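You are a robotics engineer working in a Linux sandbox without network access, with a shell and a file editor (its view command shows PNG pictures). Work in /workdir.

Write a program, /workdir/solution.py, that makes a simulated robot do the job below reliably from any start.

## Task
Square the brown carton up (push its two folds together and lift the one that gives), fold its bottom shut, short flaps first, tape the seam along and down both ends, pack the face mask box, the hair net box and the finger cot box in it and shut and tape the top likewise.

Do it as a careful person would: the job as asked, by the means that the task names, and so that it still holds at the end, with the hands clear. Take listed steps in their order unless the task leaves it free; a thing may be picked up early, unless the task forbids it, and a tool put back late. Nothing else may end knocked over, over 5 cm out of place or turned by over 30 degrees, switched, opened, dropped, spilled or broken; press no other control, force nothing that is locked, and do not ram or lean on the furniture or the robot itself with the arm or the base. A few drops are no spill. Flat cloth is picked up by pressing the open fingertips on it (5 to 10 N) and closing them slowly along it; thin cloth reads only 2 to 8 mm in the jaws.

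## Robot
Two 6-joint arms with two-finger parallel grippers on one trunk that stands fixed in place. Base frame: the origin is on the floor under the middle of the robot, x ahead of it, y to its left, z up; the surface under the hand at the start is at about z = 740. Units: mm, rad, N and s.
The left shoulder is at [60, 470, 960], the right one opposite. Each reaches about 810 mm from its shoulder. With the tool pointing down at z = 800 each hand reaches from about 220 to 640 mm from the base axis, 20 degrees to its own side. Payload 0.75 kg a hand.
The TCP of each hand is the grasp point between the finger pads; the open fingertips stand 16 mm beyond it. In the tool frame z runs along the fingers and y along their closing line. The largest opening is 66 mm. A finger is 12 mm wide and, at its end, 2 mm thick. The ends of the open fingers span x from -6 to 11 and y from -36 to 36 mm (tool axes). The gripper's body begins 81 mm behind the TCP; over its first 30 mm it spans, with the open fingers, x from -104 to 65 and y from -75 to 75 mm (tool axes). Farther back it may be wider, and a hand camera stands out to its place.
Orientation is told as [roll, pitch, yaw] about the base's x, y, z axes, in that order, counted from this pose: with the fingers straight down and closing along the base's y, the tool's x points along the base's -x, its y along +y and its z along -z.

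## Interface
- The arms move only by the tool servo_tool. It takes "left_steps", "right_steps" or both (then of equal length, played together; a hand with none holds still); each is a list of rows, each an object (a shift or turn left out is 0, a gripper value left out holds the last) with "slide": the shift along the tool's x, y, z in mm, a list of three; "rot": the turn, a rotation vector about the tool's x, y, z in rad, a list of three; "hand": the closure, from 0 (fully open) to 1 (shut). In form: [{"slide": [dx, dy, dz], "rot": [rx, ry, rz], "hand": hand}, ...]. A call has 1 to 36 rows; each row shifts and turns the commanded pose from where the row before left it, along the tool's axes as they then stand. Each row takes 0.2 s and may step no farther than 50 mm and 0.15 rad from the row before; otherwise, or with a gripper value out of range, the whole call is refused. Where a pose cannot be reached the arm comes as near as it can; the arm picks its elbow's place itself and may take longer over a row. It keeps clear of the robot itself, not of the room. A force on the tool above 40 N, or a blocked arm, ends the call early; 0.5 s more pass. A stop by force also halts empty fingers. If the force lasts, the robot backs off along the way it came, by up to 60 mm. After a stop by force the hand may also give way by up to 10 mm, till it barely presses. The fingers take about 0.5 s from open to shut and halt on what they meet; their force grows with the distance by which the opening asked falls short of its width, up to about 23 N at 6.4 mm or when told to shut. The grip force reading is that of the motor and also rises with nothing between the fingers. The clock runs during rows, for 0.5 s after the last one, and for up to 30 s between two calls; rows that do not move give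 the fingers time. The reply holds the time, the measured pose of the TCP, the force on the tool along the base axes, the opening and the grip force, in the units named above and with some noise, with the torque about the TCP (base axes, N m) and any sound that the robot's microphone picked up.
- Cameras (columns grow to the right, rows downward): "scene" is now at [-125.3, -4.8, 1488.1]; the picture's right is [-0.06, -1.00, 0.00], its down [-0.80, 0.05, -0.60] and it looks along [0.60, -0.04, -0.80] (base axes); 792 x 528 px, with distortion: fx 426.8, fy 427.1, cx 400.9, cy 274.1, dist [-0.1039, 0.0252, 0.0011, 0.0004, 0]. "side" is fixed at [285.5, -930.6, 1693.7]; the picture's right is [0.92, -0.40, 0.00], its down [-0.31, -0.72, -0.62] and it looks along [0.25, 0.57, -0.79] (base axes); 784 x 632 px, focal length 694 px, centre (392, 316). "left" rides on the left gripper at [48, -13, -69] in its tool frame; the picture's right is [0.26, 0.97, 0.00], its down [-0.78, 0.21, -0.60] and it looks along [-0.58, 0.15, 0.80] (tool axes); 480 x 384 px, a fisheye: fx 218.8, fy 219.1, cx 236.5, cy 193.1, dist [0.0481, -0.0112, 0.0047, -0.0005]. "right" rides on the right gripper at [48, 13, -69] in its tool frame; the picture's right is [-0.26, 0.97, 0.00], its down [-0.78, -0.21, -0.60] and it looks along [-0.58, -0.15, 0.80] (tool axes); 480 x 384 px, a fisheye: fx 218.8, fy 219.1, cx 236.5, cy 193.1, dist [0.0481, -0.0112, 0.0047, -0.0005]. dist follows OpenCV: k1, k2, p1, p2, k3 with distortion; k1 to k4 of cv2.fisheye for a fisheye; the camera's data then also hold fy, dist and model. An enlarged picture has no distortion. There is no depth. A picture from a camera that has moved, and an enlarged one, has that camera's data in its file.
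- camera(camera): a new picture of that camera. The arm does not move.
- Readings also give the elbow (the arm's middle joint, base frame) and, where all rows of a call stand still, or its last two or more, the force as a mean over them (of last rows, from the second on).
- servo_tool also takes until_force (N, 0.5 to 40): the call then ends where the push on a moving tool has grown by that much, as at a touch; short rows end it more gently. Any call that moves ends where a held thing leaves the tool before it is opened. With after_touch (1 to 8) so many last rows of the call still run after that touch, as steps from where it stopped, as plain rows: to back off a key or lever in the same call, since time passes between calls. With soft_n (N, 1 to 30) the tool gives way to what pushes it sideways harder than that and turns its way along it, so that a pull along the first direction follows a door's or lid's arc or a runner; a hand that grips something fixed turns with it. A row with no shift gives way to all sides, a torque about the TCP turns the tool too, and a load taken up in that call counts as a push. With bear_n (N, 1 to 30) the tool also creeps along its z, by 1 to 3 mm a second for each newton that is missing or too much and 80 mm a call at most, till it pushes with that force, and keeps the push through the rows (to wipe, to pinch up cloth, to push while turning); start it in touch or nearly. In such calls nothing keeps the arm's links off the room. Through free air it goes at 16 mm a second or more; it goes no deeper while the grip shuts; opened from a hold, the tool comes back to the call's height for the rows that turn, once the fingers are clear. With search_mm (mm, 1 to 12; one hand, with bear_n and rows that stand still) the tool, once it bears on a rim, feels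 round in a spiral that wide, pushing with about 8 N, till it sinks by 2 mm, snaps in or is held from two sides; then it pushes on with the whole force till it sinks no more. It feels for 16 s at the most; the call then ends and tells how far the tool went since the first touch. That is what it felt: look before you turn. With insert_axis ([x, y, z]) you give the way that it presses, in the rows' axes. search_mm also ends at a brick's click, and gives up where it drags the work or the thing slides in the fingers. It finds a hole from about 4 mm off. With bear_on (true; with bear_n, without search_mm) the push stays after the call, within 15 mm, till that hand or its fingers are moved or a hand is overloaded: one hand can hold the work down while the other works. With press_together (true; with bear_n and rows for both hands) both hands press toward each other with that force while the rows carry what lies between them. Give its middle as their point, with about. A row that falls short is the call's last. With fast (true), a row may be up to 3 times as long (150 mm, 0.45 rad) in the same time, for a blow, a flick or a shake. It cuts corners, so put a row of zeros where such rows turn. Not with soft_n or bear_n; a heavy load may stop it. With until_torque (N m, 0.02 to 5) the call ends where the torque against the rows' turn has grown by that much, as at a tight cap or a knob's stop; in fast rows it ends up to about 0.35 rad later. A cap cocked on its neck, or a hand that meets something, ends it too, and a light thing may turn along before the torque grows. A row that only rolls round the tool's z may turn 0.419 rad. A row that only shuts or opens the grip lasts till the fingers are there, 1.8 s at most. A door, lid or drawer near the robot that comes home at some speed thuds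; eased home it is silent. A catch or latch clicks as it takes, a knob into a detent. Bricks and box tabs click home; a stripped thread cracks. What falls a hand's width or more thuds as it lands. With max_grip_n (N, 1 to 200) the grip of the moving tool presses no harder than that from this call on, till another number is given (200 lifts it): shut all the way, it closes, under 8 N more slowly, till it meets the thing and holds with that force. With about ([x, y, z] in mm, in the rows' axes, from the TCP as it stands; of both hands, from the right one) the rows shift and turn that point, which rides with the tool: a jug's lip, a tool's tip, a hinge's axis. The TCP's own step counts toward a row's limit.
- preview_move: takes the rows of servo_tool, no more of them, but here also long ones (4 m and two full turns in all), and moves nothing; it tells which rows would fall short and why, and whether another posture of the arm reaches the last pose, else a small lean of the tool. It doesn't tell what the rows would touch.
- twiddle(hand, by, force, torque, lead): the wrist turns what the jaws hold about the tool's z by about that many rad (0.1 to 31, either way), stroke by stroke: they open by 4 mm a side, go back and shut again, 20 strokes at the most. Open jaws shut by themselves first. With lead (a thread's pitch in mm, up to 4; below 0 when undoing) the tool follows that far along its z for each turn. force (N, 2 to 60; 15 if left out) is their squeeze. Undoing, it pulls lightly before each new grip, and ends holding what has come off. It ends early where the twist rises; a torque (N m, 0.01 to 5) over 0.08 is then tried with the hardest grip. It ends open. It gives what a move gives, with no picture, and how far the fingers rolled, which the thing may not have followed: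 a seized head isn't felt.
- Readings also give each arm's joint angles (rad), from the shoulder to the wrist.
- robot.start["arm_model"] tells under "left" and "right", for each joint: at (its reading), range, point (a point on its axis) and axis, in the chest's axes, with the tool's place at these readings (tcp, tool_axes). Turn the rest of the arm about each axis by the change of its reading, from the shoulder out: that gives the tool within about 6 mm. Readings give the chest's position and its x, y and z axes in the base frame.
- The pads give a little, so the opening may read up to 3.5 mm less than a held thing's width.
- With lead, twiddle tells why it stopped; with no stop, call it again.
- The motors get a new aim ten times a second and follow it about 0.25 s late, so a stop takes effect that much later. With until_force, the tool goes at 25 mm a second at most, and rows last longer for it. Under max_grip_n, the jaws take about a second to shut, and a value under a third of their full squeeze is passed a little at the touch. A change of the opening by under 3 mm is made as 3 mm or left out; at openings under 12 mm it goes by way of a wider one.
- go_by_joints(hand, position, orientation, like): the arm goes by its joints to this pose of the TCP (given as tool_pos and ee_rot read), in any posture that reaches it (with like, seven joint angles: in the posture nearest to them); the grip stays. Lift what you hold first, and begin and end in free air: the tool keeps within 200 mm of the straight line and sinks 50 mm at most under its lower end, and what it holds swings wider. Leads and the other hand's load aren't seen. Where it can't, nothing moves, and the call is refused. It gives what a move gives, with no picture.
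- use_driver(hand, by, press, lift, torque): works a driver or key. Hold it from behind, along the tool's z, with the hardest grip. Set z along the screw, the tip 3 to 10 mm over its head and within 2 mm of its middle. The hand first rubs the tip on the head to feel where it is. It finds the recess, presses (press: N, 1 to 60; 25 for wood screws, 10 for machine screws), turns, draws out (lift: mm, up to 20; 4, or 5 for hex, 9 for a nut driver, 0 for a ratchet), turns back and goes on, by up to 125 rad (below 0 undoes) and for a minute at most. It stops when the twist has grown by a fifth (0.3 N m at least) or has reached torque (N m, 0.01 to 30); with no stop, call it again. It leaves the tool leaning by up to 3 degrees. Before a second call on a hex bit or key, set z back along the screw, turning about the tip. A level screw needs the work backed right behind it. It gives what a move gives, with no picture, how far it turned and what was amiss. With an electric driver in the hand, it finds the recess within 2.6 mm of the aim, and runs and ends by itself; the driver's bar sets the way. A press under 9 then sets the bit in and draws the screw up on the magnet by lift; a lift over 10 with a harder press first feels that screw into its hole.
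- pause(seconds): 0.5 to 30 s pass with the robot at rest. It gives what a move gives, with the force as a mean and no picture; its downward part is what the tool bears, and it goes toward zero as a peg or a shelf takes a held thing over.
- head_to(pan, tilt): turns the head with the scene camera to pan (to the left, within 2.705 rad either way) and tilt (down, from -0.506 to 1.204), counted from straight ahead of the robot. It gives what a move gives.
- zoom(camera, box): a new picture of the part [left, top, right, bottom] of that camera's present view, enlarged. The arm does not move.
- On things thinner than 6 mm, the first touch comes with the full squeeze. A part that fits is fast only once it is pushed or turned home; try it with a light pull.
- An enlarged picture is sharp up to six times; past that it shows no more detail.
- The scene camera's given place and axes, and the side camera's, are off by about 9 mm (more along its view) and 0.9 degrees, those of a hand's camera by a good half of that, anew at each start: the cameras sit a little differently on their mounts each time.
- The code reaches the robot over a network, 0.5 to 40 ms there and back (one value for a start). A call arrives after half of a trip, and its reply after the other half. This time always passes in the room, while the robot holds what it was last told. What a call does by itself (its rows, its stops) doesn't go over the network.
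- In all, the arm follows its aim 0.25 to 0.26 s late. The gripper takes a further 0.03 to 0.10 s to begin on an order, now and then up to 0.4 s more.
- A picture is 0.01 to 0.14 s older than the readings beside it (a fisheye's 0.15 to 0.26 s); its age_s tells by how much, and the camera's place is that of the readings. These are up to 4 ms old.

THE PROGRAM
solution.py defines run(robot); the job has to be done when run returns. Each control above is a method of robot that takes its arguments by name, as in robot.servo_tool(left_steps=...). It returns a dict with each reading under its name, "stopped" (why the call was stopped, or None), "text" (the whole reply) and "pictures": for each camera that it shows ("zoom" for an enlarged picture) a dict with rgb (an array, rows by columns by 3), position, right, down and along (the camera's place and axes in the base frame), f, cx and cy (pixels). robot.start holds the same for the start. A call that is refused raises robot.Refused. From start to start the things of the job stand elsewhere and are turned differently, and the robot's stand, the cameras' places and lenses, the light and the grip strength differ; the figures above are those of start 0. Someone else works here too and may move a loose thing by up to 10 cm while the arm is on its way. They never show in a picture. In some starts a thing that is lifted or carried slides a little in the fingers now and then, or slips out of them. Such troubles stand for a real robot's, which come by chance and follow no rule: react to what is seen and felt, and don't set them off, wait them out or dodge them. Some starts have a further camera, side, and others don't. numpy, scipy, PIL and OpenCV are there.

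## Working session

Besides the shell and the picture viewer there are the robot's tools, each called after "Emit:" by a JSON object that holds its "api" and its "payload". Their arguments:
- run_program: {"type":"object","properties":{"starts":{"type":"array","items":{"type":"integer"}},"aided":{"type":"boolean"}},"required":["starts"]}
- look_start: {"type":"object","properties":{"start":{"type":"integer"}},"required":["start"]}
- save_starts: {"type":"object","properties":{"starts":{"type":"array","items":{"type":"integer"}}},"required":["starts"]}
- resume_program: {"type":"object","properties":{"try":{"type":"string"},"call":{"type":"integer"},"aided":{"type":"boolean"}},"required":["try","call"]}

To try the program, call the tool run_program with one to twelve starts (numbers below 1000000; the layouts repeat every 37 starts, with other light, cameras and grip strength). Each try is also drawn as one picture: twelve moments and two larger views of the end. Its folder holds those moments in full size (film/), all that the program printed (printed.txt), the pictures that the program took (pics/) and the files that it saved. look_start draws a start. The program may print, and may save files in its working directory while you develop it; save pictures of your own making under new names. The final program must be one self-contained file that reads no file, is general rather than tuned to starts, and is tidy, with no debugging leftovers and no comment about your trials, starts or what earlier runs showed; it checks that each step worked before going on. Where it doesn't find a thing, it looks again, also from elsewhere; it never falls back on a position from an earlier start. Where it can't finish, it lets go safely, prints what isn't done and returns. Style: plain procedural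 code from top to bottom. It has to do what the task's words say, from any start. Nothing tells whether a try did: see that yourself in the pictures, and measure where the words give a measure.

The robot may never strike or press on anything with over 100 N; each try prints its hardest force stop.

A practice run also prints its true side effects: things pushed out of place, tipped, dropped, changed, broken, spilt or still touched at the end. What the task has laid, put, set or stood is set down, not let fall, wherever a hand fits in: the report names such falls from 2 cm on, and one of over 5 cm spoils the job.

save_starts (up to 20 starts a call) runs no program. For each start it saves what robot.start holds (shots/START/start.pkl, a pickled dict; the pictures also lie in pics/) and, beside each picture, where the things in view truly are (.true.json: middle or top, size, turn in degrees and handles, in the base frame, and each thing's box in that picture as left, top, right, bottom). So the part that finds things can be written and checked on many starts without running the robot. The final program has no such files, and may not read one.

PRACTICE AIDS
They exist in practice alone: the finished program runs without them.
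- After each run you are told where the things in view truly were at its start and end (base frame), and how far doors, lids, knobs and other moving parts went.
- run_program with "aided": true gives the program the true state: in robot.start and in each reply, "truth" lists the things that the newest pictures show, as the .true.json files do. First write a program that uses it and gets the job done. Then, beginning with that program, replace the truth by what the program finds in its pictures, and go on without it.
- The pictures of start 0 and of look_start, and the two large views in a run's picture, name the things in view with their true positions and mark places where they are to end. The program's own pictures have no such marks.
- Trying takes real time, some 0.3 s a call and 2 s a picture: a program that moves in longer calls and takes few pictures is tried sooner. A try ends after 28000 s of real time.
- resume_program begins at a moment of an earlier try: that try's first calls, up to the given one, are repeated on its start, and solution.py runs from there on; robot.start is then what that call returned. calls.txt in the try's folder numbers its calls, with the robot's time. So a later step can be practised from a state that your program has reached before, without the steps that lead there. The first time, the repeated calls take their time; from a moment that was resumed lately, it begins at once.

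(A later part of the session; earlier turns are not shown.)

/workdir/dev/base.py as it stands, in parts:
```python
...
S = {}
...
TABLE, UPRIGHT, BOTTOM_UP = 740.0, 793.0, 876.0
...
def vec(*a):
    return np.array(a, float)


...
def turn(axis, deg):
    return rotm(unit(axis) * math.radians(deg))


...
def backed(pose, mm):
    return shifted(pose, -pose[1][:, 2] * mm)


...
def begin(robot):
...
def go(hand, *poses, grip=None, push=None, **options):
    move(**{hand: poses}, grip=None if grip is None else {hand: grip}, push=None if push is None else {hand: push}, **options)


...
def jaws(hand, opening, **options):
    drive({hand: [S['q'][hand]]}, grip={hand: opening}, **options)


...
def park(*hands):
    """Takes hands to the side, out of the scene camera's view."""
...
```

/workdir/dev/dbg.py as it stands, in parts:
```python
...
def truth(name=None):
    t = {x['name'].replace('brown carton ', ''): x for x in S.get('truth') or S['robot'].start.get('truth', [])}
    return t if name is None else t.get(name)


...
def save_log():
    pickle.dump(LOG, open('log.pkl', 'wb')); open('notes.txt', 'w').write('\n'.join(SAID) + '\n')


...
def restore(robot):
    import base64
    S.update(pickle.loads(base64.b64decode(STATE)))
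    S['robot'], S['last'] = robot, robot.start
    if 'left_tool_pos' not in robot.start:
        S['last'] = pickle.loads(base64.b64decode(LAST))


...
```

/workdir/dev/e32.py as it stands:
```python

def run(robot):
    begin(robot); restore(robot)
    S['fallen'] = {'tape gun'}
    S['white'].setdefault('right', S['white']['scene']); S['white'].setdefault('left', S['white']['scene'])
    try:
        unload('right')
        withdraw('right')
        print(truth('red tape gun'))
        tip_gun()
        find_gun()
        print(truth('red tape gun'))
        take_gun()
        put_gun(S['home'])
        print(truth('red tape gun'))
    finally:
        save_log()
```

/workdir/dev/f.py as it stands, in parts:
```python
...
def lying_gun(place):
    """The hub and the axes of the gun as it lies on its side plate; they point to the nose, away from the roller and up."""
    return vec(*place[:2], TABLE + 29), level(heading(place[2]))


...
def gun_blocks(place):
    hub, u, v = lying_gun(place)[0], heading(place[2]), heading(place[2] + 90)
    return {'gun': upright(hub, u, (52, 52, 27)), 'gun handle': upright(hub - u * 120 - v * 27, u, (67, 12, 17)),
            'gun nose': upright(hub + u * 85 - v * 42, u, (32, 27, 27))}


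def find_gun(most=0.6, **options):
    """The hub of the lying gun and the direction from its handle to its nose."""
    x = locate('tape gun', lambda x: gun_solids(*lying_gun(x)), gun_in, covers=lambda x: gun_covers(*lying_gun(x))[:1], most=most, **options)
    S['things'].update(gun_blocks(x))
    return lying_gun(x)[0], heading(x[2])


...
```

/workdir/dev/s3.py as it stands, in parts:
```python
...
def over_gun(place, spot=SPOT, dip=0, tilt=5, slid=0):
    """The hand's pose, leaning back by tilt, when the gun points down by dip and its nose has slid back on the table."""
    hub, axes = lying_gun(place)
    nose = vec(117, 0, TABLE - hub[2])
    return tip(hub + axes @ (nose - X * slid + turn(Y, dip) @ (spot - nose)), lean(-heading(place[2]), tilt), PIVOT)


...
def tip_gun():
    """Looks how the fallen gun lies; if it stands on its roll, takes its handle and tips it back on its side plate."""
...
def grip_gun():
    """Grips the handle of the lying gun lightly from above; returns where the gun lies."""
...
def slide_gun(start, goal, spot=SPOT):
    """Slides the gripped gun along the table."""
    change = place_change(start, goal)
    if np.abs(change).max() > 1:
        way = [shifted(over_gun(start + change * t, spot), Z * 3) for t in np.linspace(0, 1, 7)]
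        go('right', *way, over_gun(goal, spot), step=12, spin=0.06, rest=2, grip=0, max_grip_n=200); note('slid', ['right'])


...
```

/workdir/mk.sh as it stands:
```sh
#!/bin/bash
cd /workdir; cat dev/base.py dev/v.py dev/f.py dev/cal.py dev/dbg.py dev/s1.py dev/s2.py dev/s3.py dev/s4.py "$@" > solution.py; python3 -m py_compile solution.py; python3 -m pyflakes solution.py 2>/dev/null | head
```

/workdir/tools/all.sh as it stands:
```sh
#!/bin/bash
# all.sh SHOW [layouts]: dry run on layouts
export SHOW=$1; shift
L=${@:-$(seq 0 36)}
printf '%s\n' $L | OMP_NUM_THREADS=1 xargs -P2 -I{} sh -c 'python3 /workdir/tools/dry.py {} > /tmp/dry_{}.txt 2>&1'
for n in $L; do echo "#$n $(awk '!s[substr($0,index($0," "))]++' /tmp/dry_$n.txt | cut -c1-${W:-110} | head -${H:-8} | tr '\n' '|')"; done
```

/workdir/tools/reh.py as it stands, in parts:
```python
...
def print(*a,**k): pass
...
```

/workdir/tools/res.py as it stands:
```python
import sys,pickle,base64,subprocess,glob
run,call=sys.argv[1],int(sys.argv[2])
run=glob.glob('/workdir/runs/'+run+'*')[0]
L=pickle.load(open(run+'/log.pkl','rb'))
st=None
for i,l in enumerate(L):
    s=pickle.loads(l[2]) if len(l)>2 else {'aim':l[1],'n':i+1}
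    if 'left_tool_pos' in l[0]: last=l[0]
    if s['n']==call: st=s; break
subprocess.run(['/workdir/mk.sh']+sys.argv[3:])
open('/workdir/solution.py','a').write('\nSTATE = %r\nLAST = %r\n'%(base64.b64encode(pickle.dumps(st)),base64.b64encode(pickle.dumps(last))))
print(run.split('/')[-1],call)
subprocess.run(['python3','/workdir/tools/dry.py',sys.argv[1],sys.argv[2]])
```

Emit:
{"api": "resume_program", "payload": {"try": "084_start35", "call": 367, "aided": true}}

```text
start 35: the program crashed; ended at 663 s after 22 calls; force stops 0; side effects: tape gun is still touched; picture: runs/089_start35/film.png
truly, at the start (base frame, mm): brown carton middle [331.0, -70.0, 742.0], turned -72.0 degrees; face mask box middle [287.0, 335.0, 765.0], turned 1.0 degrees; brown carton inside top [288.0, -83.0, 828.0], turned -72.0 degrees; hair net box middle [288.0, 247.0, 763.0], turned 1.0 degrees; finger cot box middle [289.0, 161.0, 761.0], turned 1.0 degrees; order tray middle [288.0, 247.0, 745.0], turned 1.0 degrees; brown carton left bottom flap middle [234.0, -63.0, 749.0], turned to 0.0 degrees (shut 90.0, open 0.0); brown carton left wall middle [320.0, -36.0, 749.0], turned to 2.0 degrees (shut 90.0, open 0.0); brown carton front bottom flap middle [241.0, -98.0, 742.0], turned to 0.0 degrees (shut 90.0, open 0.0); brown carton left top flap middle [406.0, -9.0, 749.0], turned to 0.0 degrees (shut 90.0, open 0.0); brown carton front top flap middle [420.0, -41.0, 742.0], turned to 0.0 degrees (shut 90.0, open 0.0); brown carton back bottom flap middle [293.0, -260.0, 752.0], turned to 0.0 degrees (shut 90.0, open 0.0); brown carton back wall middle [382.0, -232.0, 752.0], turned to 178.0 degrees (shut 90.0, open 0.0); brown carton back top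 flap middle [472.0, -203.0, 752.0], turned to 0.0 degrees (shut 90.0, open 0.0)
truly, at the end (base frame, mm): brown carton middle [322.0, -32.0, 742.0], turned -121.0 degrees; face mask box middle [287.0, 335.0, 765.0], turned 1.0 degrees; brown carton inside top [284.0, -9.0, 828.0], turned -121.0 degrees; hair net box middle [288.0, 247.0, 763.0], turned 1.0 degrees; finger cot box middle [289.0, 161.0, 761.0], turned 1.0 degrees; red tape gun middle [232.0, -383.0, 906.0], turned -91.0 degrees; brown carton back bottom flap middle [275.0, -11.0, 872.0], turned to 90.1 degrees (shut 90.0, open 0.0); brown carton back wall middle [319.0, -37.0, 915.0], turned to 92.0 degrees (shut 90.0, open 0.0); brown carton right top flap middle [334.0, -184.0, 828.0], turned to 1.1 degrees (shut 90.0, open 0.0); brown carton left bottom flap middle [321.0, 57.0, 827.0], turned to 89.8 degrees (shut 90.0, open 0.0); brown carton right wall middle [257.0, -138.0, 829.0], turned to 88.0 degrees (shut 90.0, open 0.0); brown carton right bottom flap middle [239.0, -77.0, 830.0], turned to 89.8 degrees (shut 90.0, open 0.0); brown carton front bottom flap middle [278.0, -6.0, 785.0], turned to 90.1 degrees (shut 90.0, open 0.0); brown carton left wall middle [383.0, 70.0, 829.0], turned to 88.0 degrees (shut 90.0, open 0.0); brown carton back top flap middle [399.0, -86.0, 915.0], turned to 1.0 degrees (shut 90.0, open 0.0); order tray middle [288.0, 247.0, 745.0], turned 1.0 degrees
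truly, parts that move: brown carton left bottom flap turns from 90 (shut) to 0 (open) degrees: 0 at the start, 0 to 89.8 on the way, 89.8 at the end; brown carton left wall turns from 90 (shut) to 0 (open) degrees: 2 at the start, 2 to 88 on the way, 88 at the end; brown carton front bottom flap turns from 90 (shut) to 0 (open) degrees: 0 at the start, 0 to 90.1 on the way, 90.1 at the end; brown carton left top flap turns from 90 (shut) to 0 (open) degrees: 0 at the start, 0 to 1.2 on the way, 1.2 at the end; brown carton front top flap turns from 90 (shut) to 0 (open) degrees: 0 at the start, 0 to 0 on the way, 0 at the end; brown carton back bottom flap turns from 90 (shut) to 0 (open) degrees: 0 at the start, 0 to 90.1 on the way, 90.1 at the end; brown carton back wall turns from 90 (shut) to 0 (open) degrees: 178 at the start, 92 to 178 on the way, 92 at the end; brown carton back top flap turns from 90 (shut) to 0 (open) degrees: 0 at the start, 0 to 1 on the way, 1 at the end
{'name': 'red tape gun', 'centre': [329.0, -543.0, 974.0], 'size': [307.0, 125.0, 58.0], 'yaw': 165.0, 'tilt': 96, 'foot_top_z': [818.0, 1130.0], 'handles': [[333.0, -562.0, 1067.0]]}
Traceback (most recent call last):
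  File "solution.py", line 1802, in tip_gun
    return find_gun(0.45, free=['right'])
  File "solution.py", line 917, in find_gun
    x = locate('tape gun', lambda x: gun_solids(*lying_gun(x)), gun_in, covers=lambda x: gun_covers(*lying_gun(x))[:1], most=most, **options)
  File "solution.py", line 865, in locate
    raise Failed('the %s cannot be seen' % name)
<run_path>.Failed: the tape gun cannot be seen

During handling of the above exception, another exception occurred:

Traceback (most recent call last):
  File "solution.py", line 2345, in run
    tip_gun()
    ~~~~~~~^^
  File "solution.py", line 1804, in tip_gun
    x = locate('tape gun', lambda x: gun_solids(*standing_gun(x)), gun_in, covers=lambda x: gun_covers(*standing_gun(x)), free=['right'], most=0.5)
  File "solution.py", line 865, in locate
    raise Failed('the %s cannot be seen' % name)
<run_path>.Failed: the tape gun cannot be seen
```

```bash
cd /workdir && sed -i "s/        unload('right')/        print('w', width('right')); jaws('right', 66); unload('right')/" dev/e32.py && python3 tools/res.py 084_start35 367 dev/t1.py dev/e32.py 2>&1 | tail -8
```

```text
dry ok 21 calls 42 s
084_start35 367
```

Emit:
{"api": "resume_program", "payload": {"try": "084_start35", "call": 367, "aided": true}}

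```text
start 35: the program ran to its end; ended at 683 s after 35 calls; force stops 0; side effects: none; picture: runs/090_start35/film.png
truly, at the start (base frame, mm): brown carton middle [331.0, -70.0, 742.0], turned -72.0 degrees; face mask box middle [287.0, 335.0, 765.0], turned 1.0 degrees; brown carton inside top [288.0, -83.0, 828.0], turned -72.0 degrees; hair net box middle [288.0, 247.0, 763.0], turned 1.0 degrees; finger cot box middle [289.0, 161.0, 761.0], turned 1.0 degrees; order tray middle [288.0, 247.0, 745.0], turned 1.0 degrees; brown carton left bottom flap middle [234.0, -63.0, 749.0], turned to 0.0 degrees (shut 90.0, open 0.0); brown carton left wall middle [320.0, -36.0, 749.0], turned to 2.0 degrees (shut 90.0, open 0.0); brown carton front bottom flap middle [241.0, -98.0, 742.0], turned to 0.0 degrees (shut 90.0, open 0.0); brown carton left top flap middle [406.0, -9.0, 749.0], turned to 0.0 degrees (shut 90.0, open 0.0); brown carton front top flap middle [420.0, -41.0, 742.0], turned to 0.0 degrees (shut 90.0, open 0.0); brown carton back bottom flap middle [293.0, -260.0, 752.0], turned to 0.0 degrees (shut 90.0, open 0.0); brown carton back wall middle [382.0, -232.0, 752.0], turned to 178.0 degrees (shut 90.0, open 0.0); brown carton back top flap middle [472.0, -203.0, 752.0], turned to 0.0 degrees (shut 90.0, open 0.0)
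truly, at the end (base frame, mm): brown carton middle [322.0, -32.0, 742.0], turned -121.0 degrees; face mask box middle [287.0, 335.0, 765.0], turned 1.0 degrees; brown carton inside top [284.0, -9.0, 828.0], turned -121.0 degrees; hair net box middle [288.0, 247.0, 763.0], turned 1.0 degrees; finger cot box middle [289.0, 161.0, 761.0], turned 1.0 degrees; brown carton back bottom flap middle [275.0, -11.0, 872.0], turned to 90.1 degrees (shut 90.0, open 0.0); brown carton back wall middle [319.0, -37.0, 915.0], turned to 92.0 degrees (shut 90.0, open 0.0); brown carton left bottom flap middle [321.0, 57.0, 827.0], turned to 89.8 degrees (shut 90.0, open 0.0); brown carton right bottom flap middle [239.0, -77.0, 830.0], turned to 89.8 degrees (shut 90.0, open 0.0); brown carton front bottom flap middle [278.0, -6.0, 785.0], turned to 90.1 degrees (shut 90.0, open 0.0); brown carton left wall middle [383.0, 70.0, 829.0], turned to 88.0 degrees (shut 90.0, open 0.0); brown carton right wall middle [257.0, -138.0, 829.0], turned to 88.0 degrees (shut 90.0, open 0.0); brown carton back top flap middle [399.0, -86.0, 915.0], turned to 1.0 degrees (shut 90.0, open 0.0); order tray middle [288.0, 247.0, 745.0], turned 1.0 degrees; red tape gun middle [371.0, -425.0, 769.0], turned -13.0 degrees; brown carton left top flap middle [460.0, 22.0, 829.0], turned to 1.2 degrees (shut 90.0, open 0.0)
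truly, parts that move: brown carton left bottom flap turns from 90 (shut) to 0 (open) degrees: 0 at the start, 0 to 89.8 on the way, 89.8 at the end; brown carton left wall turns from 90 (shut) to 0 (open) degrees: 2 at the start, 2 to 88 on the way, 88 at the end; brown carton front bottom flap turns from 90 (shut) to 0 (open) degrees: 0 at the start, 0 to 90.1 on the way, 90.1 at the end; brown carton left top flap turns from 90 (shut) to 0 (open) degrees: 0 at the start, 0 to 1.2 on the way, 1.2 at the end; brown carton front top flap turns from 90 (shut) to 0 (open) degrees: 0 at the start, 0 to 0 on the way, 0 at the end; brown carton back bottom flap turns from 90 (shut) to 0 (open) degrees: 0 at the start, 0 to 90.1 on the way, 90.1 at the end; brown carton back wall turns from 90 (shut) to 0 (open) degrees: 178 at the start, 92 to 178 on the way, 92 at the end; brown carton back top flap turns from 90 (shut) to 0 (open) degrees: 0 at the start, 0 to 1 on the way, 1 at the end
w 21.8
{'name': 'red tape gun', 'centre': [358.0, -655.0, 769.0], 'size': [307.0, 125.0, 58.0], 'yaw': -19.0, 'tilt': 0, 'foot_top_z': [740.0, 798.0], 'handles': [[264.0, -641.0, 769.0]]}
{'name': 'red tape gun', 'centre': [358.0, -655.0, 769.0], 'size': [307.0, 125.0, 58.0], 'yaw': -19.0, 'tilt': 0, 'foot_top_z': [740.0, 798.0], 'handles': [[264.0, -641.0, 769.0]]}
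{'name': 'red tape gun', 'centre': [371.0, -425.0, 769.0], 'size': [307.0, 125.0, 58.0], 'yaw': -13.0, 'tilt': 0, 'foot_top_z': [740.0, 798.0], 'handles': [[276.0, -421.0, 769.0]]}
```

```bash
cd /workdir && tail -3 runs/090_start35/calls.txt; cat > dev/e33.py <<'E'

def run(robot):
    begin(robot); restore(robot)
    try:
        place = grip_gun()
        ground = vec(470, -520, -10)
        slide_gun(place, ground)
        hub, axes = lying_gun(ground); u = axes[:, 0]
        edge = vec(*hub[:2], TABLE) + axes[:, 1] * 55
        p, R = over_gun(ground)
        way = [(edge + Z * up + turn(u, deg) @ (p - edge), turn(u, deg) @ R) for deg, up in ((0, 10), (-25, 12), (-50, 12), (-72, 8))]
        go('right', *way, spin=0.06, rest=2)
        jaws('right', 66)
        go('right', backed(way[-1], 70), step=10)
        S['things'].update(gun_blocks(ground)); S['place']['tape gun'] = ground
        park('right')
        print(truth('red tape gun'))
        tip_gun()
        find_gun()
        print(truth('red tape gun'))
    finally:
        save_log()
E
python3 tools/res.py 090_start35 401 dev/t1.py dev/e33.py 2>&1 | tail -8
```

```text
400 682.6 s go_by_joints
401 682.7 s zoom
402 682.8 s zoom
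dry ok 11 calls 23 s
090_start35 401
```

```bash
cd /workdir && python3 tools/res.py 090_start35 400 dev/t1.py dev/e33.py 2>&1 | tail -8
```

```text
dry ok 11 calls 23 s
090_start35 400
```

Emit:
{"api": "resume_program", "payload": {"try": "090_start35", "call": 400, "aided": true}}

```text
start 35: the program ran to its end; ended at 753 s after 47 calls; force stops 0; side effects: none; picture: runs/091_start35/film.png
truly, at the start (base frame, mm): brown carton middle [331.0, -70.0, 742.0], turned -72.0 degrees; face mask box middle [287.0, 335.0, 765.0], turned 1.0 degrees; brown carton inside top [288.0, -83.0, 828.0], turned -72.0 degrees; hair net box middle [288.0, 247.0, 763.0], turned 1.0 degrees; finger cot box middle [289.0, 161.0, 761.0], turned 1.0 degrees; order tray middle [288.0, 247.0, 745.0], turned 1.0 degrees; brown carton left bottom flap middle [234.0, -63.0, 749.0], turned to 0.0 degrees (shut 90.0, open 0.0); brown carton left wall middle [320.0, -36.0, 749.0], turned to 2.0 degrees (shut 90.0, open 0.0); brown carton front bottom flap middle [241.0, -98.0, 742.0], turned to 0.0 degrees (shut 90.0, open 0.0); brown carton left top flap middle [406.0, -9.0, 749.0], turned to 0.0 degrees (shut 90.0, open 0.0); brown carton front top flap middle [420.0, -41.0, 742.0], turned to 0.0 degrees (shut 90.0, open 0.0); brown carton back bottom flap middle [293.0, -260.0, 752.0], turned to 0.0 degrees (shut 90.0, open 0.0); brown carton back wall middle [382.0, -232.0, 752.0], turned to 178.0 degrees (shut 90.0, open 0.0); brown carton back top flap middle [472.0, -203.0, 752.0], turned to 0.0 degrees (shut 90.0, open 0.0)
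truly, at the end (base frame, mm): brown carton middle [334.0, -28.0, 742.0], turned -116.0 degrees; face mask box middle [286.0, 338.0, 765.0], turned 1.0 degrees; brown carton inside top [294.0, -8.0, 828.0], turned -116.0 degrees; hair net box middle [288.0, 250.0, 763.0], turned 1.0 degrees; finger cot box middle [290.0, 164.0, 761.0], turned 1.0 degrees; brown carton back bottom flap middle [286.0, -11.0, 872.0], turned to 90.1 degrees (shut 90.0, open 0.0); brown carton back wall middle [332.0, -33.0, 915.0], turned to 92.0 degrees (shut 90.0, open 0.0); brown carton left bottom flap middle [325.0, 61.0, 827.0], turned to 89.8 degrees (shut 90.0, open 0.0); brown carton right bottom flap middle [257.0, -81.0, 830.0], turned to 89.8 degrees (shut 90.0, open 0.0); brown carton front bottom flap middle [289.0, -6.0, 785.0], turned to 90.1 degrees (shut 90.0, open 0.0); brown carton left wall middle [386.0, 79.0, 829.0], turned to 88.0 degrees (shut 90.0, open 0.0); brown carton right wall middle [280.0, -140.0, 829.0], turned to 88.0 degrees (shut 90.0, open 0.0); brown carton back top flap middle [416.0, -74.0, 916.0], turned to -0.7 degrees (shut 90.0, open 0.0); red tape gun middle [409.0, -497.0, 769.0], turned -22.0 degrees; order tray middle [288.0, 250.0, 745.0], turned 1.0 degrees; brown carton left top flap middle [467.0, 39.0, 829.0], turned to 1.2 degrees (shut 90.0, open 0.0)
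truly, parts that move: brown carton left bottom flap turns from 90 (shut) to 0 (open) degrees: 0 at the start, 0 to 89.8 on the way, 89.8 at the end; brown carton left wall turns from 90 (shut) to 0 (open) degrees: 2 at the start, 2 to 88 on the way, 88 at the end; brown carton front bottom flap turns from 90 (shut) to 0 (open) degrees: 0 at the start, 0 to 90.1 on the way, 90.1 at the end; brown carton left top flap turns from 90 (shut) to 0 (open) degrees: 0 at the start, 0 to 1.2 on the way, 1.2 at the end; brown carton front top flap turns from 90 (shut) to 0 (open) degrees: 0 at the start, 0 to 1.1 on the way, 1.1 at the end; brown carton back bottom flap turns from 90 (shut) to 0 (open) degrees: 0 at the start, 0 to 90.1 on the way, 90.1 at the end; brown carton back wall turns from 90 (shut) to 0 (open) degrees: 178 at the start, 92 to 178 on the way, 92 at the end; brown carton back top flap turns from 90 (shut) to 0 (open) degrees: 0 at the start, -0.7 to 1.6 on the way, -0.7 at the end
{'name': 'red tape gun', 'centre': [404.0, -441.0, 789.0], 'size': [307.0, 125.0, 58.0], 'yaw': 2.0, 'tilt': 90, 'foot_top_z': [676.0, 903.0], 'handles': [[311.0, -444.0, 772.0]]}
{'name': 'red tape gun', 'centre': [409.0, -497.0, 769.0], 'size': [307.0, 125.0, 58.0], 'yaw': -22.0, 'tilt': 0, 'foot_top_z': [740.0, 798.0], 'handles': [[316.0, -478.0, 769.0]]}
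```

```bash
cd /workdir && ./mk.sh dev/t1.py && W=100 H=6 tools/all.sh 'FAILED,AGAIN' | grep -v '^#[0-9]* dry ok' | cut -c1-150
```

```text
#0 DRY call 45 left jump [ 0.83  0.85  1.49  1.37  0.29 -0.1 ] [0.84 0.81 1.48 0.91 0.32 0.35]|dry ok 497 calls 905 s|
#1 DRY call 487 right jump [-0.33 -0.2   2.13 -0.83  0.27  0.94] [-0.32 -0.21  2.23 -1.28  0.23  1.41]|dry ok 509 calls 933 s|
#5 DRY call 41 l rail box|dry ok 492 calls 893 s|
#10 DRY call 55 l rail box|DRY call 56 l rail box|DRY call 57 l rail box|DRY call 59 l rail box|dry ok 519 calls 928 s|
#12 DRY call 247 r bracket table 742|dry ok 511 calls 908 s|
#19 DRY call 10 l finger table 723|DRY call 11 l finger table 721|DRY call 12 l finger table 721|dry ok 499 calls 892 s|
#21 DRY call 330 l finger box|DRY call 330 l cam table 741|DRY call 331 l cam table 741|dry ok 503 calls 910 s|
#26 DRY call 24 left jump [0.95 0.89 1.38 1.13 0.23 0.22] [0.96 0.86 1.36 0.67 0.3  0.68]|dry ok 478 calls 860 s|
#31 DRY call 10 l finger table 725|DRY call 11 l finger table 723|DRY call 12 l finger table 723|dry ok 501 calls 894 s|
#32 DRY call 483 right jump [-0.34 -0.19  2.12  0.8   0.26 -0.9 ] [-0.35 -0.2   2.22  1.27  0.21 -1.39]|dry ok 505 calls 911 s|
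#34 DRY call 43 l rail box|dry ok 492 calls 889 s|
#36 DRY call 309 l finger box|dry ok 482 calls 867 s|
```

```bash
cd /workdir && ./mk.sh dev/t1.py && rm -rf /tmp/dev_092 && cp -r dev /tmp/dev_092 && tail -5 solution.py
```

```text
def run(robot):
    try:
        debug_run(robot)
    finally:
        save_log()
```

Emit:
{"api": "run_program", "payload": {"starts": [55,59,60,61,62,64,65,66,67,69,70,71], "aided": true}}

```text
start 55: the program ran to its end; ended at 1223 s after 727 calls; force stops 0; side effects: none; picture: runs/092_start55/film.png
truly, at the start (base frame, mm): brown carton middle [408.0, -122.0, 742.0], turned -78.0 degrees; face mask box middle [378.0, 185.0, 765.0], turned 84.0 degrees; brown carton inside top [364.0, -132.0, 828.0], turned -78.0 degrees; hair net box middle [465.0, 177.0, 763.0], turned 84.0 degrees; finger cot box middle [551.0, 168.0, 761.0], turned 84.0 degrees; brown carton back bottom flap middle [352.0, -308.0, 752.0], turned to 0.0 degrees (shut 90.0, open 0.0); brown carton back wall middle [443.0, -289.0, 752.0], turned to 178.0 degrees (shut 90.0, open 0.0); brown carton front bottom flap middle [316.0, -142.0, 742.0], turned to 0.0 degrees (shut 90.0, open 0.0); brown carton left bottom flap middle [313.0, -107.0, 749.0], turned to 0.0 degrees (shut 90.0, open 0.0); brown carton left wall middle [401.0, -88.0, 749.0], turned to 2.0 degrees (shut 90.0, open 0.0); brown carton right bottom flap middle [363.0, -342.0, 745.0], turned to -0.0 degrees (shut 90.0, open 0.0); brown carton back top flap middle [535.0, -269.0, 752.0], turned to 0.0 degrees (shut 90.0, open 0.0); brown carton front top flap middle [500.0, -103.0, 742.0], turned to 0.0 degrees (shut 90.0, open 0.0); brown carton left top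 flap middle [489.0, -69.0, 749.0], turned to 0.0 degrees (shut 90.0, open 0.0); order tray middle [465.0, 177.0, 745.0], turned 84.0 degrees; brown carton right top flap middle [539.0, -304.0, 745.0], turned to -0.0 degrees (shut 90.0, open 0.0)
truly, at the end (base frame, mm): brown carton middle [452.0, -161.0, 792.0], turned -69.0 degrees; face mask box middle [354.0, -144.0, 768.0], turned 110.0 degrees; brown carton inside top [371.0, -193.0, 748.0], turned -69.0 degrees; hair net box middle [355.0, -145.0, 808.0], turned 110.0 degrees; finger cot box middle [396.0, -253.0, 764.0], turned -69.0 degrees; red tape gun middle [439.0, -477.0, 769.0], turned 6.0 degrees; brown carton right top flap middle [399.0, -270.0, 839.0], turned to 89.9 degrees (shut 90.0, open 0.0); brown carton right wall middle [416.0, -309.0, 792.0], turned to 87.7 degrees (shut 90.0, open 0.0); brown carton back top flap middle [333.0, -214.0, 843.0], turned to 90.2 degrees (shut 90.0, open 0.0); brown carton back wall middle [293.0, -230.0, 792.0], turned to 92.3 degrees (shut 90.0, open 0.0); brown carton right bottom flap middle [399.0, -270.0, 745.0], turned to 89.7 degrees (shut 90.0, open 0.0); brown carton front top flap middle [412.0, -177.0, 843.0], turned to 90.2 degrees (shut 90.0, open 0.0)
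truly, parts that move: brown carton back bottom flap turns from 90 (shut) to 0 (open) degrees: 0 at the start, -1.3 to 90.3 on the way, 90 at the end; brown carton back wall turns from 90 (shut) to 0 (open) degrees: 178 at the start, 65.1 to 178 on the way, 92.3 at the end; brown carton front bottom flap turns from 90 (shut) to 0 (open) degrees: 0 at the start, -1.3 to 90.3 on the way, 90 at the end; brown carton left bottom flap turns from 90 (shut) to 0 (open) degrees: 0 at the start, 0 to 98.4 on the way, 89.7 at the end; brown carton left wall turns from 90 (shut) to 0 (open) degrees: 2 at the start, 2 to 114.9 on the way, 87.7 at the end; brown carton right bottom flap turns from 90 (shut) to 0 (open) degrees: -0 at the start, -0 to 112.3 on the way, 89.7 at the end; brown carton back top flap turns from 90 (shut) to 0 (open) degrees: 0 at the start, -0.5 to 90.3 on the way, 90.2 at the end; brown carton front top flap turns from 90 (shut) to 0 (open) degrees: 0 at the start, -1.2 to 90.3 on the way, 90.2 at the end
The carton is packed and taped shut.

start 59: the program ran to its end; ended at 666 s after 403 calls; force stops 0; side effects: none; picture: runs/092_start59/film.png
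truly, at the start (base frame, mm): brown carton middle [353.0, -135.0, 742.0], turned -90.0 degrees; face mask box middle [490.0, 151.0, 765.0], turned -107.0 degrees; brown carton inside top [308.0, -135.0, 828.0], turned -90.0 degrees; hair net box middle [406.0, 176.0, 763.0], turned -107.0 degrees; finger cot box middle [324.0, 201.0, 761.0], turned -107.0 degrees; order tray middle [406.0, 176.0, 745.0], turned -107.0 degrees; brown carton left bottom flap middle [263.0, -100.0, 749.0], turned to 0.0 degrees (shut 90.0, open 0.0); brown carton left wall middle [353.0, -100.0, 749.0], turned to 2.0 degrees (shut 90.0, open 0.0); brown carton front bottom flap middle [259.0, -135.0, 742.0], turned to 0.0 degrees (shut 90.0, open 0.0); brown carton back bottom flap middle [259.0, -305.0, 752.0], turned to 0.0 degrees (shut 90.0, open 0.0); brown carton back wall middle [353.0, -305.0, 752.0], turned to 178.0 degrees (shut 90.0, open 0.0); brown carton left top flap middle [443.0, -100.0, 749.0], turned to 0.0 degrees (shut 90.0, open 0.0); brown carton front top flap middle [447.0, -135.0, 742.0], turned to 0.0 degrees (shut 90.0, open 0.0); brown carton back top flap middle [447.0, -305.0, 752.0], turned to 0.0 degrees (shut 90.0, open 0.0)
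truly, at the end (base frame, mm): brown carton middle [439.0, -158.0, 792.0], turned -67.0 degrees; face mask box middle [490.0, 151.0, 765.0], turned -107.0 degrees; brown carton inside top [359.0, -192.0, 748.0], turned -67.0 degrees; hair net box middle [406.0, 176.0, 763.0], turned -107.0 degrees; finger cot box middle [324.0, 201.0, 761.0], turned -107.0 degrees; brown carton left wall middle [313.0, -83.0, 792.0], turned to 87.7 degrees (shut 90.0, open 0.0); brown carton left top flap middle [313.0, -83.0, 882.0], turned to -0.0 degrees (shut 90.0, open 0.0); brown carton left bottom flap middle [331.0, -122.0, 746.0], turned to 89.9 degrees (shut 90.0, open 0.0); brown carton front bottom flap middle [399.0, -175.0, 742.0], turned to 90.2 degrees (shut 90.0, open 0.0); brown carton back bottom flap middle [322.0, -215.0, 742.0], turned to 90.2 degrees (shut 90.0, open 0.0); brown carton back wall middle [282.0, -232.0, 792.0], turned to 92.3 degrees (shut 90.0, open 0.0); brown carton front top flap middle [438.0, -158.0, 886.0], turned to 1.1 degrees (shut 90.0, open 0.0); brown carton back top flap middle [282.0, -232.0, 886.0], turned to 0.0 degrees (shut 90.0, open 0.0); brown carton right bottom flap middle [390.0, -268.0, 746.0], turned to 89.9 degrees (shut 90.0, open 0.0); order tray middle [406.0, 176.0, 745.0], turned -107.0 degrees; brown carton right wall middle [408.0, -307.0, 792.0], turned to 87.7 degrees (shut 90.0, open 0.0)
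truly, parts that move: brown carton left bottom flap turns from 90 (shut) to 0 (open) degrees: 0 at the start, 0 to 97.2 on the way, 89.9 at the end; brown carton left wall turns from 90 (shut) to 0 (open) degrees: 2 at the start, 2 to 115.7 on the way, 87.7 at the end; brown carton front bottom flap turns from 90 (shut) to 0 (open) degrees: 0 at the start, -1.5 to 90.3 on the way, 90.2 at the end; brown carton back bottom flap turns from 90 (shut) to 0 (open) degrees: 0 at the start, -1.4 to 90.3 on the way, 90.2 at the end; brown carton back wall turns from 90 (shut) to 0 (open) degrees: 178 at the start, 64.3 to 178 on the way, 92.3 at the end; brown carton left top flap turns from 90 (shut) to 0 (open) degrees: 0 at the start, 0 to 0 on the way, -0 at the end; brown carton front top flap turns from 90 (shut) to 0 (open) degrees: 0 at the start, -0.4 to 2.1 on the way, 1.1 at the end; brown carton back top flap turns from 90 (shut) to 0 (open) degrees: 0 at the start, -0.9 to 0.6 on the way, 0 at the end
Once more, because a move was refused: it found no way there; nothing moved
Once more, because a move was refused: it found no way there; nothing moved
Once more, because a move was refused: it found no way there; nothing moved
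Once more, because a move was refused: it found no way there; nothing moved
Once more, because a move was refused: it found no way there; nothing moved
Stopped, because a move was refused: it found no way there; nothing moved
The left hand is not clear: the left arm fell short
Not done: packing the face mask box, packing the hair net box, packing the finger cot box, folding its top shut, taping its top, taking the hands away

start 60: the program ran to its end; ended at 1269 s after 782 calls; force stops 0; side effects: none; picture: runs/092_start60/film.png
truly, at the start (base frame, mm): face mask box middle [408.0, 92.0, 765.0], turned 89.0 degrees; brown carton inside top [431.0, -190.0, 828.0], turned -84.0 degrees; hair net box middle [496.0, 90.0, 763.0], turned 89.0 degrees; finger cot box middle [582.0, 89.0, 761.0], turned 89.0 degrees; brown carton left bottom flap middle [383.0, -159.0, 749.0], turned to 0.0 degrees (shut 90.0, open 0.0); brown carton front bottom flap middle [382.0, -195.0, 742.0], turned to 0.0 degrees (shut 90.0, open 0.0); brown carton left wall middle [472.0, -151.0, 749.0], turned to 2.0 degrees (shut 90.0, open 0.0); brown carton back bottom flap middle [399.0, -364.0, 752.0], turned to 0.0 degrees (shut 90.0, open 0.0); brown carton back wall middle [492.0, -355.0, 752.0], turned to 178.0 degrees (shut 90.0, open 0.0); brown carton right bottom flap middle [406.0, -398.0, 745.0], turned to -0.0 degrees (shut 90.0, open 0.0); brown carton left top flap middle [562.0, -142.0, 749.0], turned to 0.0 degrees (shut 90.0, open 0.0); brown carton front top flap middle [569.0, -176.0, 742.0], turned to 0.0 degrees (shut 90.0, open 0.0); brown carton back top flap middle [586.0, -345.0, 752.0], turned to 0.0 degrees (shut 90.0, open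 0.0); order tray middle [496.0, 90.0, 745.0], turned 89.0 degrees; brown carton right top flap middle [585.0, -381.0, 745.0], turned to -0.0 degrees (shut 90.0, open 0.0); red tape gun middle [454.0, -550.0, 769.0], turned 8.0 degrees
truly, at the end (base frame, mm): brown carton middle [446.0, -160.0, 792.0], turned -70.0 degrees; face mask box middle [349.0, -142.0, 768.0], turned 110.0 degrees; brown carton inside top [365.0, -190.0, 748.0], turned -70.0 degrees; hair net box middle [350.0, -142.0, 808.0], turned 110.0 degrees; finger cot box middle [388.0, -250.0, 764.0], turned -69.0 degrees; red tape gun middle [439.0, -552.0, 769.0], turned 8.0 degrees; brown carton right top flap middle [392.0, -268.0, 839.0], turned to 89.9 degrees (shut 90.0, open 0.0); brown carton right wall middle [408.0, -308.0, 792.0], turned to 87.7 degrees (shut 90.0, open 0.0); brown carton back top flap middle [326.0, -212.0, 843.0], turned to 90.2 degrees (shut 90.0, open 0.0); brown carton back wall middle [286.0, -227.0, 792.0], turned to 92.3 degrees (shut 90.0, open 0.0); brown carton right bottom flap middle [392.0, -268.0, 745.0], turned to 89.7 degrees (shut 90.0, open 0.0)
truly, parts that move: brown carton left bottom flap turns from 90 (shut) to 0 (open) degrees: 0 at the start, 0 to 98.6 on the way, 89.7 at the end; brown carton front bottom flap turns from 90 (shut) to 0 (open) degrees: 0 at the start, -1.5 to 90.3 on the way, 90 at the end; brown carton left wall turns from 90 (shut) to 0 (open) degrees: 2 at the start, 2 to 116.3 on the way, 87.7 at the end; brown carton back bottom flap turns from 90 (shut) to 0 (open) degrees: 0 at the start, -1.6 to 90.3 on the way, 90 at the end; brown carton back wall turns from 90 (shut) to 0 (open) degrees: 178 at the start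, 63.7 to 178 on the way, 92.3 at the end; brown carton right bottom flap turns from 90 (shut) to 0 (open) degrees: -0 at the start, -0 to 113.3 on the way, 89.7 at the end; brown carton left top flap turns from 90 (shut) to 0 (open) degrees: 0 at the start, 0 to 94.4 on the way, 89.9 at the end; brown carton front top flap turns from 90 (shut) to 0 (open) degrees: 0 at the start, -0.7 to 90.3 on the way, 90.2 at the end
Once more, because a move was stopped: stopped in row 6 (left hand): the held thing left the tool; the commanded pose is now the measured one
Once more, because the hair net box was missed
The carton is packed and taped shut.

start 61: the program ran to its end; ended at 1190 s after 742 calls; force stops 0; side effects: none; picture: runs/092_start61/film.png
truly, at the start (base frame, mm): face mask box middle [452.0, 124.0, 765.0], turned 107.0 degrees; brown carton inside top [399.0, -160.0, 828.0], turned -87.0 degrees; hair net box middle [536.0, 151.0, 763.0], turned 107.0 degrees; finger cot box middle [618.0, 176.0, 761.0], turned 107.0 degrees; brown carton left bottom flap middle [352.0, -127.0, 749.0], turned to 0.0 degrees (shut 90.0, open 0.0); brown carton front bottom flap middle [349.0, -163.0, 742.0], turned to 0.0 degrees (shut 90.0, open 0.0); brown carton left wall middle [442.0, -123.0, 749.0], turned to 2.0 degrees (shut 90.0, open 0.0); brown carton back bottom flap middle [357.0, -332.0, 752.0], turned to 0.0 degrees (shut 90.0, open 0.0); brown carton left top flap middle [531.0, -119.0, 749.0], turned to 0.0 degrees (shut 90.0, open 0.0); brown carton back wall middle [451.0, -328.0, 752.0], turned to 178.0 degrees (shut 90.0, open 0.0); brown carton front top flap middle [537.0, -154.0, 742.0], turned to 0.0 degrees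 (shut 90.0, open 0.0); brown carton right bottom flap middle [363.0, -367.0, 745.0], turned to -0.0 degrees (shut 90.0, open 0.0); brown carton back top flap middle [545.0, -324.0, 752.0], turned to 0.0 degrees (shut 90.0, open 0.0); brown carton right top flap middle [542.0, -359.0, 745.0], turned to -0.0 degrees (shut 90.0, open 0.0)
truly, at the end (base frame, mm): brown carton middle [451.0, -166.0, 792.0], turned -69.0 degrees; face mask box middle [355.0, -151.0, 768.0], turned 111.0 degrees; brown carton inside top [370.0, -198.0, 748.0], turned -69.0 degrees; hair net box middle [352.0, -148.0, 808.0], turned 111.0 degrees; finger cot box middle [395.0, -257.0, 764.0], turned -68.0 degrees; red tape gun middle [386.0, -530.0, 769.0], turned 22.0 degrees; brown carton right top flap middle [398.0, -275.0, 839.0], turned to 89.9 degrees (shut 90.0, open 0.0); brown carton right wall middle [415.0, -314.0, 792.0], turned to 87.7 degrees (shut 90.0, open 0.0); brown carton back top flap middle [331.0, -220.0, 843.0], turned to 90.2 degrees (shut 90.0, open 0.0); brown carton back wall middle [291.0, -235.0, 792.0], turned to 92.3 degrees (shut 90.0, open 0.0); brown carton right bottom flap middle [398.0, -275.0, 745.0], turned to 89.7 degrees (shut 90.0, open 0.0)
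truly, parts that move: brown carton left bottom flap turns from 90 (shut) to 0 (open) degrees: 0 at the start, 0 to 99 on the way, 89.7 at the end; brown carton front bottom flap turns from 90 (shut) to 0 (open) degrees: 0 at the start, -1.8 to 90.3 on the way, 90 at the end; brown carton left wall turns from 90 (shut) to 0 (open) degrees: 2 at the start, 2 to 115.8 on the way, 87.7 at the end; brown carton back bottom flap turns from 90 (shut) to 0 (open) degrees: 0 at the start, -1.7 to 90.3 on the way, 90 at the end; brown carton left top flap turns from 90 (shut) to 0 (open) degrees: 0 at the start, 0 to 94.1 on the way, 89.9 at the end; brown carton back wall turns from 90 (shut) to 0 (open) degrees: 178 at the start, 64.2 to 178 on the way, 92.3 at the end; brown carton front top flap turns from 90 (shut) to 0 (open) degrees: 0 at the start, -1.7 to 90.3 on the way, 90.2 at the end; brown carton right bottom flap turns from 90 (shut) to 0 (open) degrees: -0 at the start, -0 to 114 on the way, 89.7 at the end
The carton is packed and taped shut.

start 62: the program ran to its end; ended at 1245 s after 754 calls; force stops 0; side effects: none; picture: runs/092_start62/film.png
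truly, at the start (base frame, mm): brown carton middle [327.0, -86.0, 742.0], turned 10.0 degrees; face mask box middle [268.0, 247.0, 765.0], turned 99.0 degrees; brown carton inside top [335.0, -130.0, 828.0], turned 10.0 degrees; hair net box middle [354.0, 261.0, 763.0], turned 99.0 degrees; finger cot box middle [439.0, 276.0, 761.0], turned 99.0 degrees; brown carton left wall middle [293.0, -92.0, 749.0], turned to 2.0 degrees (shut 90.0, open 0.0); brown carton left bottom flap middle [308.0, -180.0, 749.0], turned to 0.0 degrees (shut 90.0, open 0.0); brown carton front bottom flap middle [343.0, -178.0, 742.0], turned to 0.0 degrees (shut 90.0, open 0.0); brown carton left top flap middle [278.0, -3.0, 749.0], turned to 0.0 degrees (shut 90.0, open 0.0); brown carton front top flap middle [312.0, 7.0, 742.0], turned to 0.0 degrees (shut 90.0, open 0.0); brown carton back wall middle [495.0, -57.0, 752.0], turned to 178.0 degrees (shut 90.0, open 0.0); brown carton back bottom flap middle [511.0, -150.0, 752.0], turned to 0.0 degrees (shut 90.0, open 0.0); order tray middle [354.0, 261.0, 745.0], turned 99.0 degrees; brown carton back top flap middle [479.0, 35.0, 752.0], turned to 0.0 degrees (shut 90.0, open 0.0); red tape gun middle [335.0, -468.0, 769.0], turned 11.0 degrees
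truly, at the end (base frame, mm): brown carton middle [446.0, -165.0, 792.0], turned -69.0 degrees; face mask box middle [347.0, -147.0, 768.0], turned -69.0 degrees; brown carton inside top [365.0, -196.0, 748.0], turned -69.0 degrees; hair net box middle [348.0, -148.0, 808.0], turned -70.0 degrees; finger cot box middle [386.0, -254.0, 764.0], turned -69.0 degrees; red tape gun middle [328.0, -472.0, 769.0], turned 11.0 degrees; brown carton right top flap middle [393.0, -273.0, 839.0], turned to 90.0 degrees (shut 90.0, open 0.0); brown carton right wall middle [409.0, -313.0, 792.0], turned to 87.7 degrees (shut 90.0, open 0.0); brown carton back top flap middle [327.0, -217.0, 843.0], turned to 90.2 degrees (shut 90.0, open 0.0); brown carton back wall middle [286.0, -233.0, 792.0], turned to 92.3 degrees (shut 90.0, open 0.0); order tray middle [354.0, 261.0, 745.0], turned 99.0 degrees
truly, parts that move: brown carton left wall turns from 90 (shut) to 0 (open) degrees: 2 at the start, 2 to 115.6 on the way, 87.7 at the end; brown carton left bottom flap turns from 90 (shut) to 0 (open) degrees: 0 at the start, 0 to 103 on the way, 89.7 at the end; brown carton front bottom flap turns from 90 (shut) to 0 (open) degrees: 0 at the start, -1.2 to 90.3 on the way, 90 at the end; brown carton left top flap turns from 90 (shut) to 0 (open) degrees: 0 at the start, 0 to 96.6 on the way, 89.9 at the end; brown carton front top flap turns from 90 (shut) to 0 (open) degrees: 0 at the start, -1.5 to 90.3 on the way, 90.2 at the end; brown carton back wall turns from 90 (shut) to 0 (open) degrees: 178 at the start, 64.4 to 178 on the way, 92.3 at the end; brown carton back bottom flap turns from 90 (shut) to 0 (open) degrees: 0 at the start, -1.3 to 90.3 on the way, 90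 at the end; brown carton back top flap turns from 90 (shut) to 0 (open) degrees: 0 at the start, -0.8 to 90.3 on the way, 90.2 at the end
The carton is packed and taped shut.

start 64: the program ran to its end; ended at 1192 s after 716 calls; force stops 0; side effects: none; picture: runs/092_start64/film.png
truly, at the start (base frame, mm): brown carton middle [384.0, -169.0, 742.0], turned -55.0 degrees; face mask box middle [321.0, 186.0, 765.0], turned 66.0 degrees; brown carton inside top [348.0, -195.0, 828.0], turned -55.0 degrees; hair net box middle [402.0, 151.0, 763.0], turned 66.0 degrees; finger cot box middle [480.0, 116.0, 761.0], turned 66.0 degrees; brown carton back wall middle [482.0, -308.0, 752.0], turned to 178.0 degrees (shut 90.0, open 0.0); brown carton back bottom flap middle [405.0, -362.0, 752.0], turned to 0.0 degrees (shut 90.0, open 0.0); brown carton back top flap middle [559.0, -254.0, 752.0], turned to 0.0 degrees (shut 90.0, open 0.0); brown carton front bottom flap middle [307.0, -223.0, 742.0], turned to 0.0 degrees (shut 90.0, open 0.0); brown carton left wall middle [364.0, -140.0, 749.0], turned to 2.0 degrees (shut 90.0, open 0.0); brown carton left bottom flap middle [290.0, -192.0, 749.0], turned to 0.0 degrees (shut 90.0, open 0.0); brown carton front top flap middle [461.0, -115.0, 742.0], turned to 0.0 degrees (shut 90.0, open 0.0); brown carton left top flap middle [438.0, -89.0, 749.0], turned to 0.0 degrees (shut 90.0, open 0.0); order tray middle [402.0, 151.0, 745.0], turned 66.0 degrees; red tape gun middle [353.0, -517.0, 769.0], turned -7.0 degrees; teal t-shirt middle [814.0, -207.0, 788.0], its own corners (two of the hem, then the upper outer ends) [[720.0, -216.0, 749.0], [824.0, -188.0, 746.0], [733.0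, -336.0, 756.0], [745.0, -148.0, 745.0]], the middle of its top edge [924.0, -240.0, 749.0], 12% lying open
truly, at the end (base frame, mm): brown carton middle [447.0, -163.0, 792.0], turned -69.0 degrees; face mask box middle [348.0, -146.0, 768.0], turned 111.0 degrees; brown carton inside top [366.0, -194.0, 748.0], turned -69.0 degrees; hair net box middle [347.0, -145.0, 808.0], turned 110.0 degrees; red tape gun middle [331.0, -527.0, 769.0], turned -3.0 degrees; brown carton right top flap middle [394.0, -271.0, 839.0], turned to 89.9 degrees (shut 90.0, open 0.0); brown carton right wall middle [411.0, -311.0, 792.0], turned to 87.7 degrees (shut 90.0, open 0.0); brown carton back top flap middle [328.0, -216.0, 843.0], turned to 90.2 degrees (shut 90.0, open 0.0); brown carton back wall middle [287.0, -232.0, 792.0], turned to 92.3 degrees (shut 90.0, open 0.0)
truly, parts that move: brown carton back wall turns from 90 (shut) to 0 (open) degrees: 178 at the start, 65.4 to 178 on the way, 92.3 at the end; brown carton back bottom flap turns from 90 (shut) to 0 (open) degrees: 0 at the start, -1.6 to 90.3 on the way, 90 at the end; brown carton back top flap turns from 90 (shut) to 0 (open) degrees: 0 at the start, -0.9 to 90.3 on the way, 90.2 at the end; brown carton front bottom flap turns from 90 (shut) to 0 (open) degrees: 0 at the start, -1.5 to 90.3 on the way, 90 at the end; brown carton left wall turns from 90 (shut) to 0 (open) degrees: 2 at the start, 2 to 114.6 on the way, 87.7 at the end; brown carton left bottom flap turns from 90 (shut) to 0 (open) degrees: 0 at the start, 0 to 101.2 on the way, 89.7 at the end; brown carton front top flap turns from 90 (shut) to 0 (open) degrees: 0 at the start, -0.3 to 90.3 on the way, 90.2 at the end; brown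 carton left top flap turns from 90 (shut) to 0 (open) degrees: 0 at the start, 0 to 97 on the way, 89.9 at the end
The carton is packed and taped shut.

start 65: the program ran to its end; ended at 1203 s after 739 calls; force stops 0; side effects: none; picture: runs/092_start65/film.png
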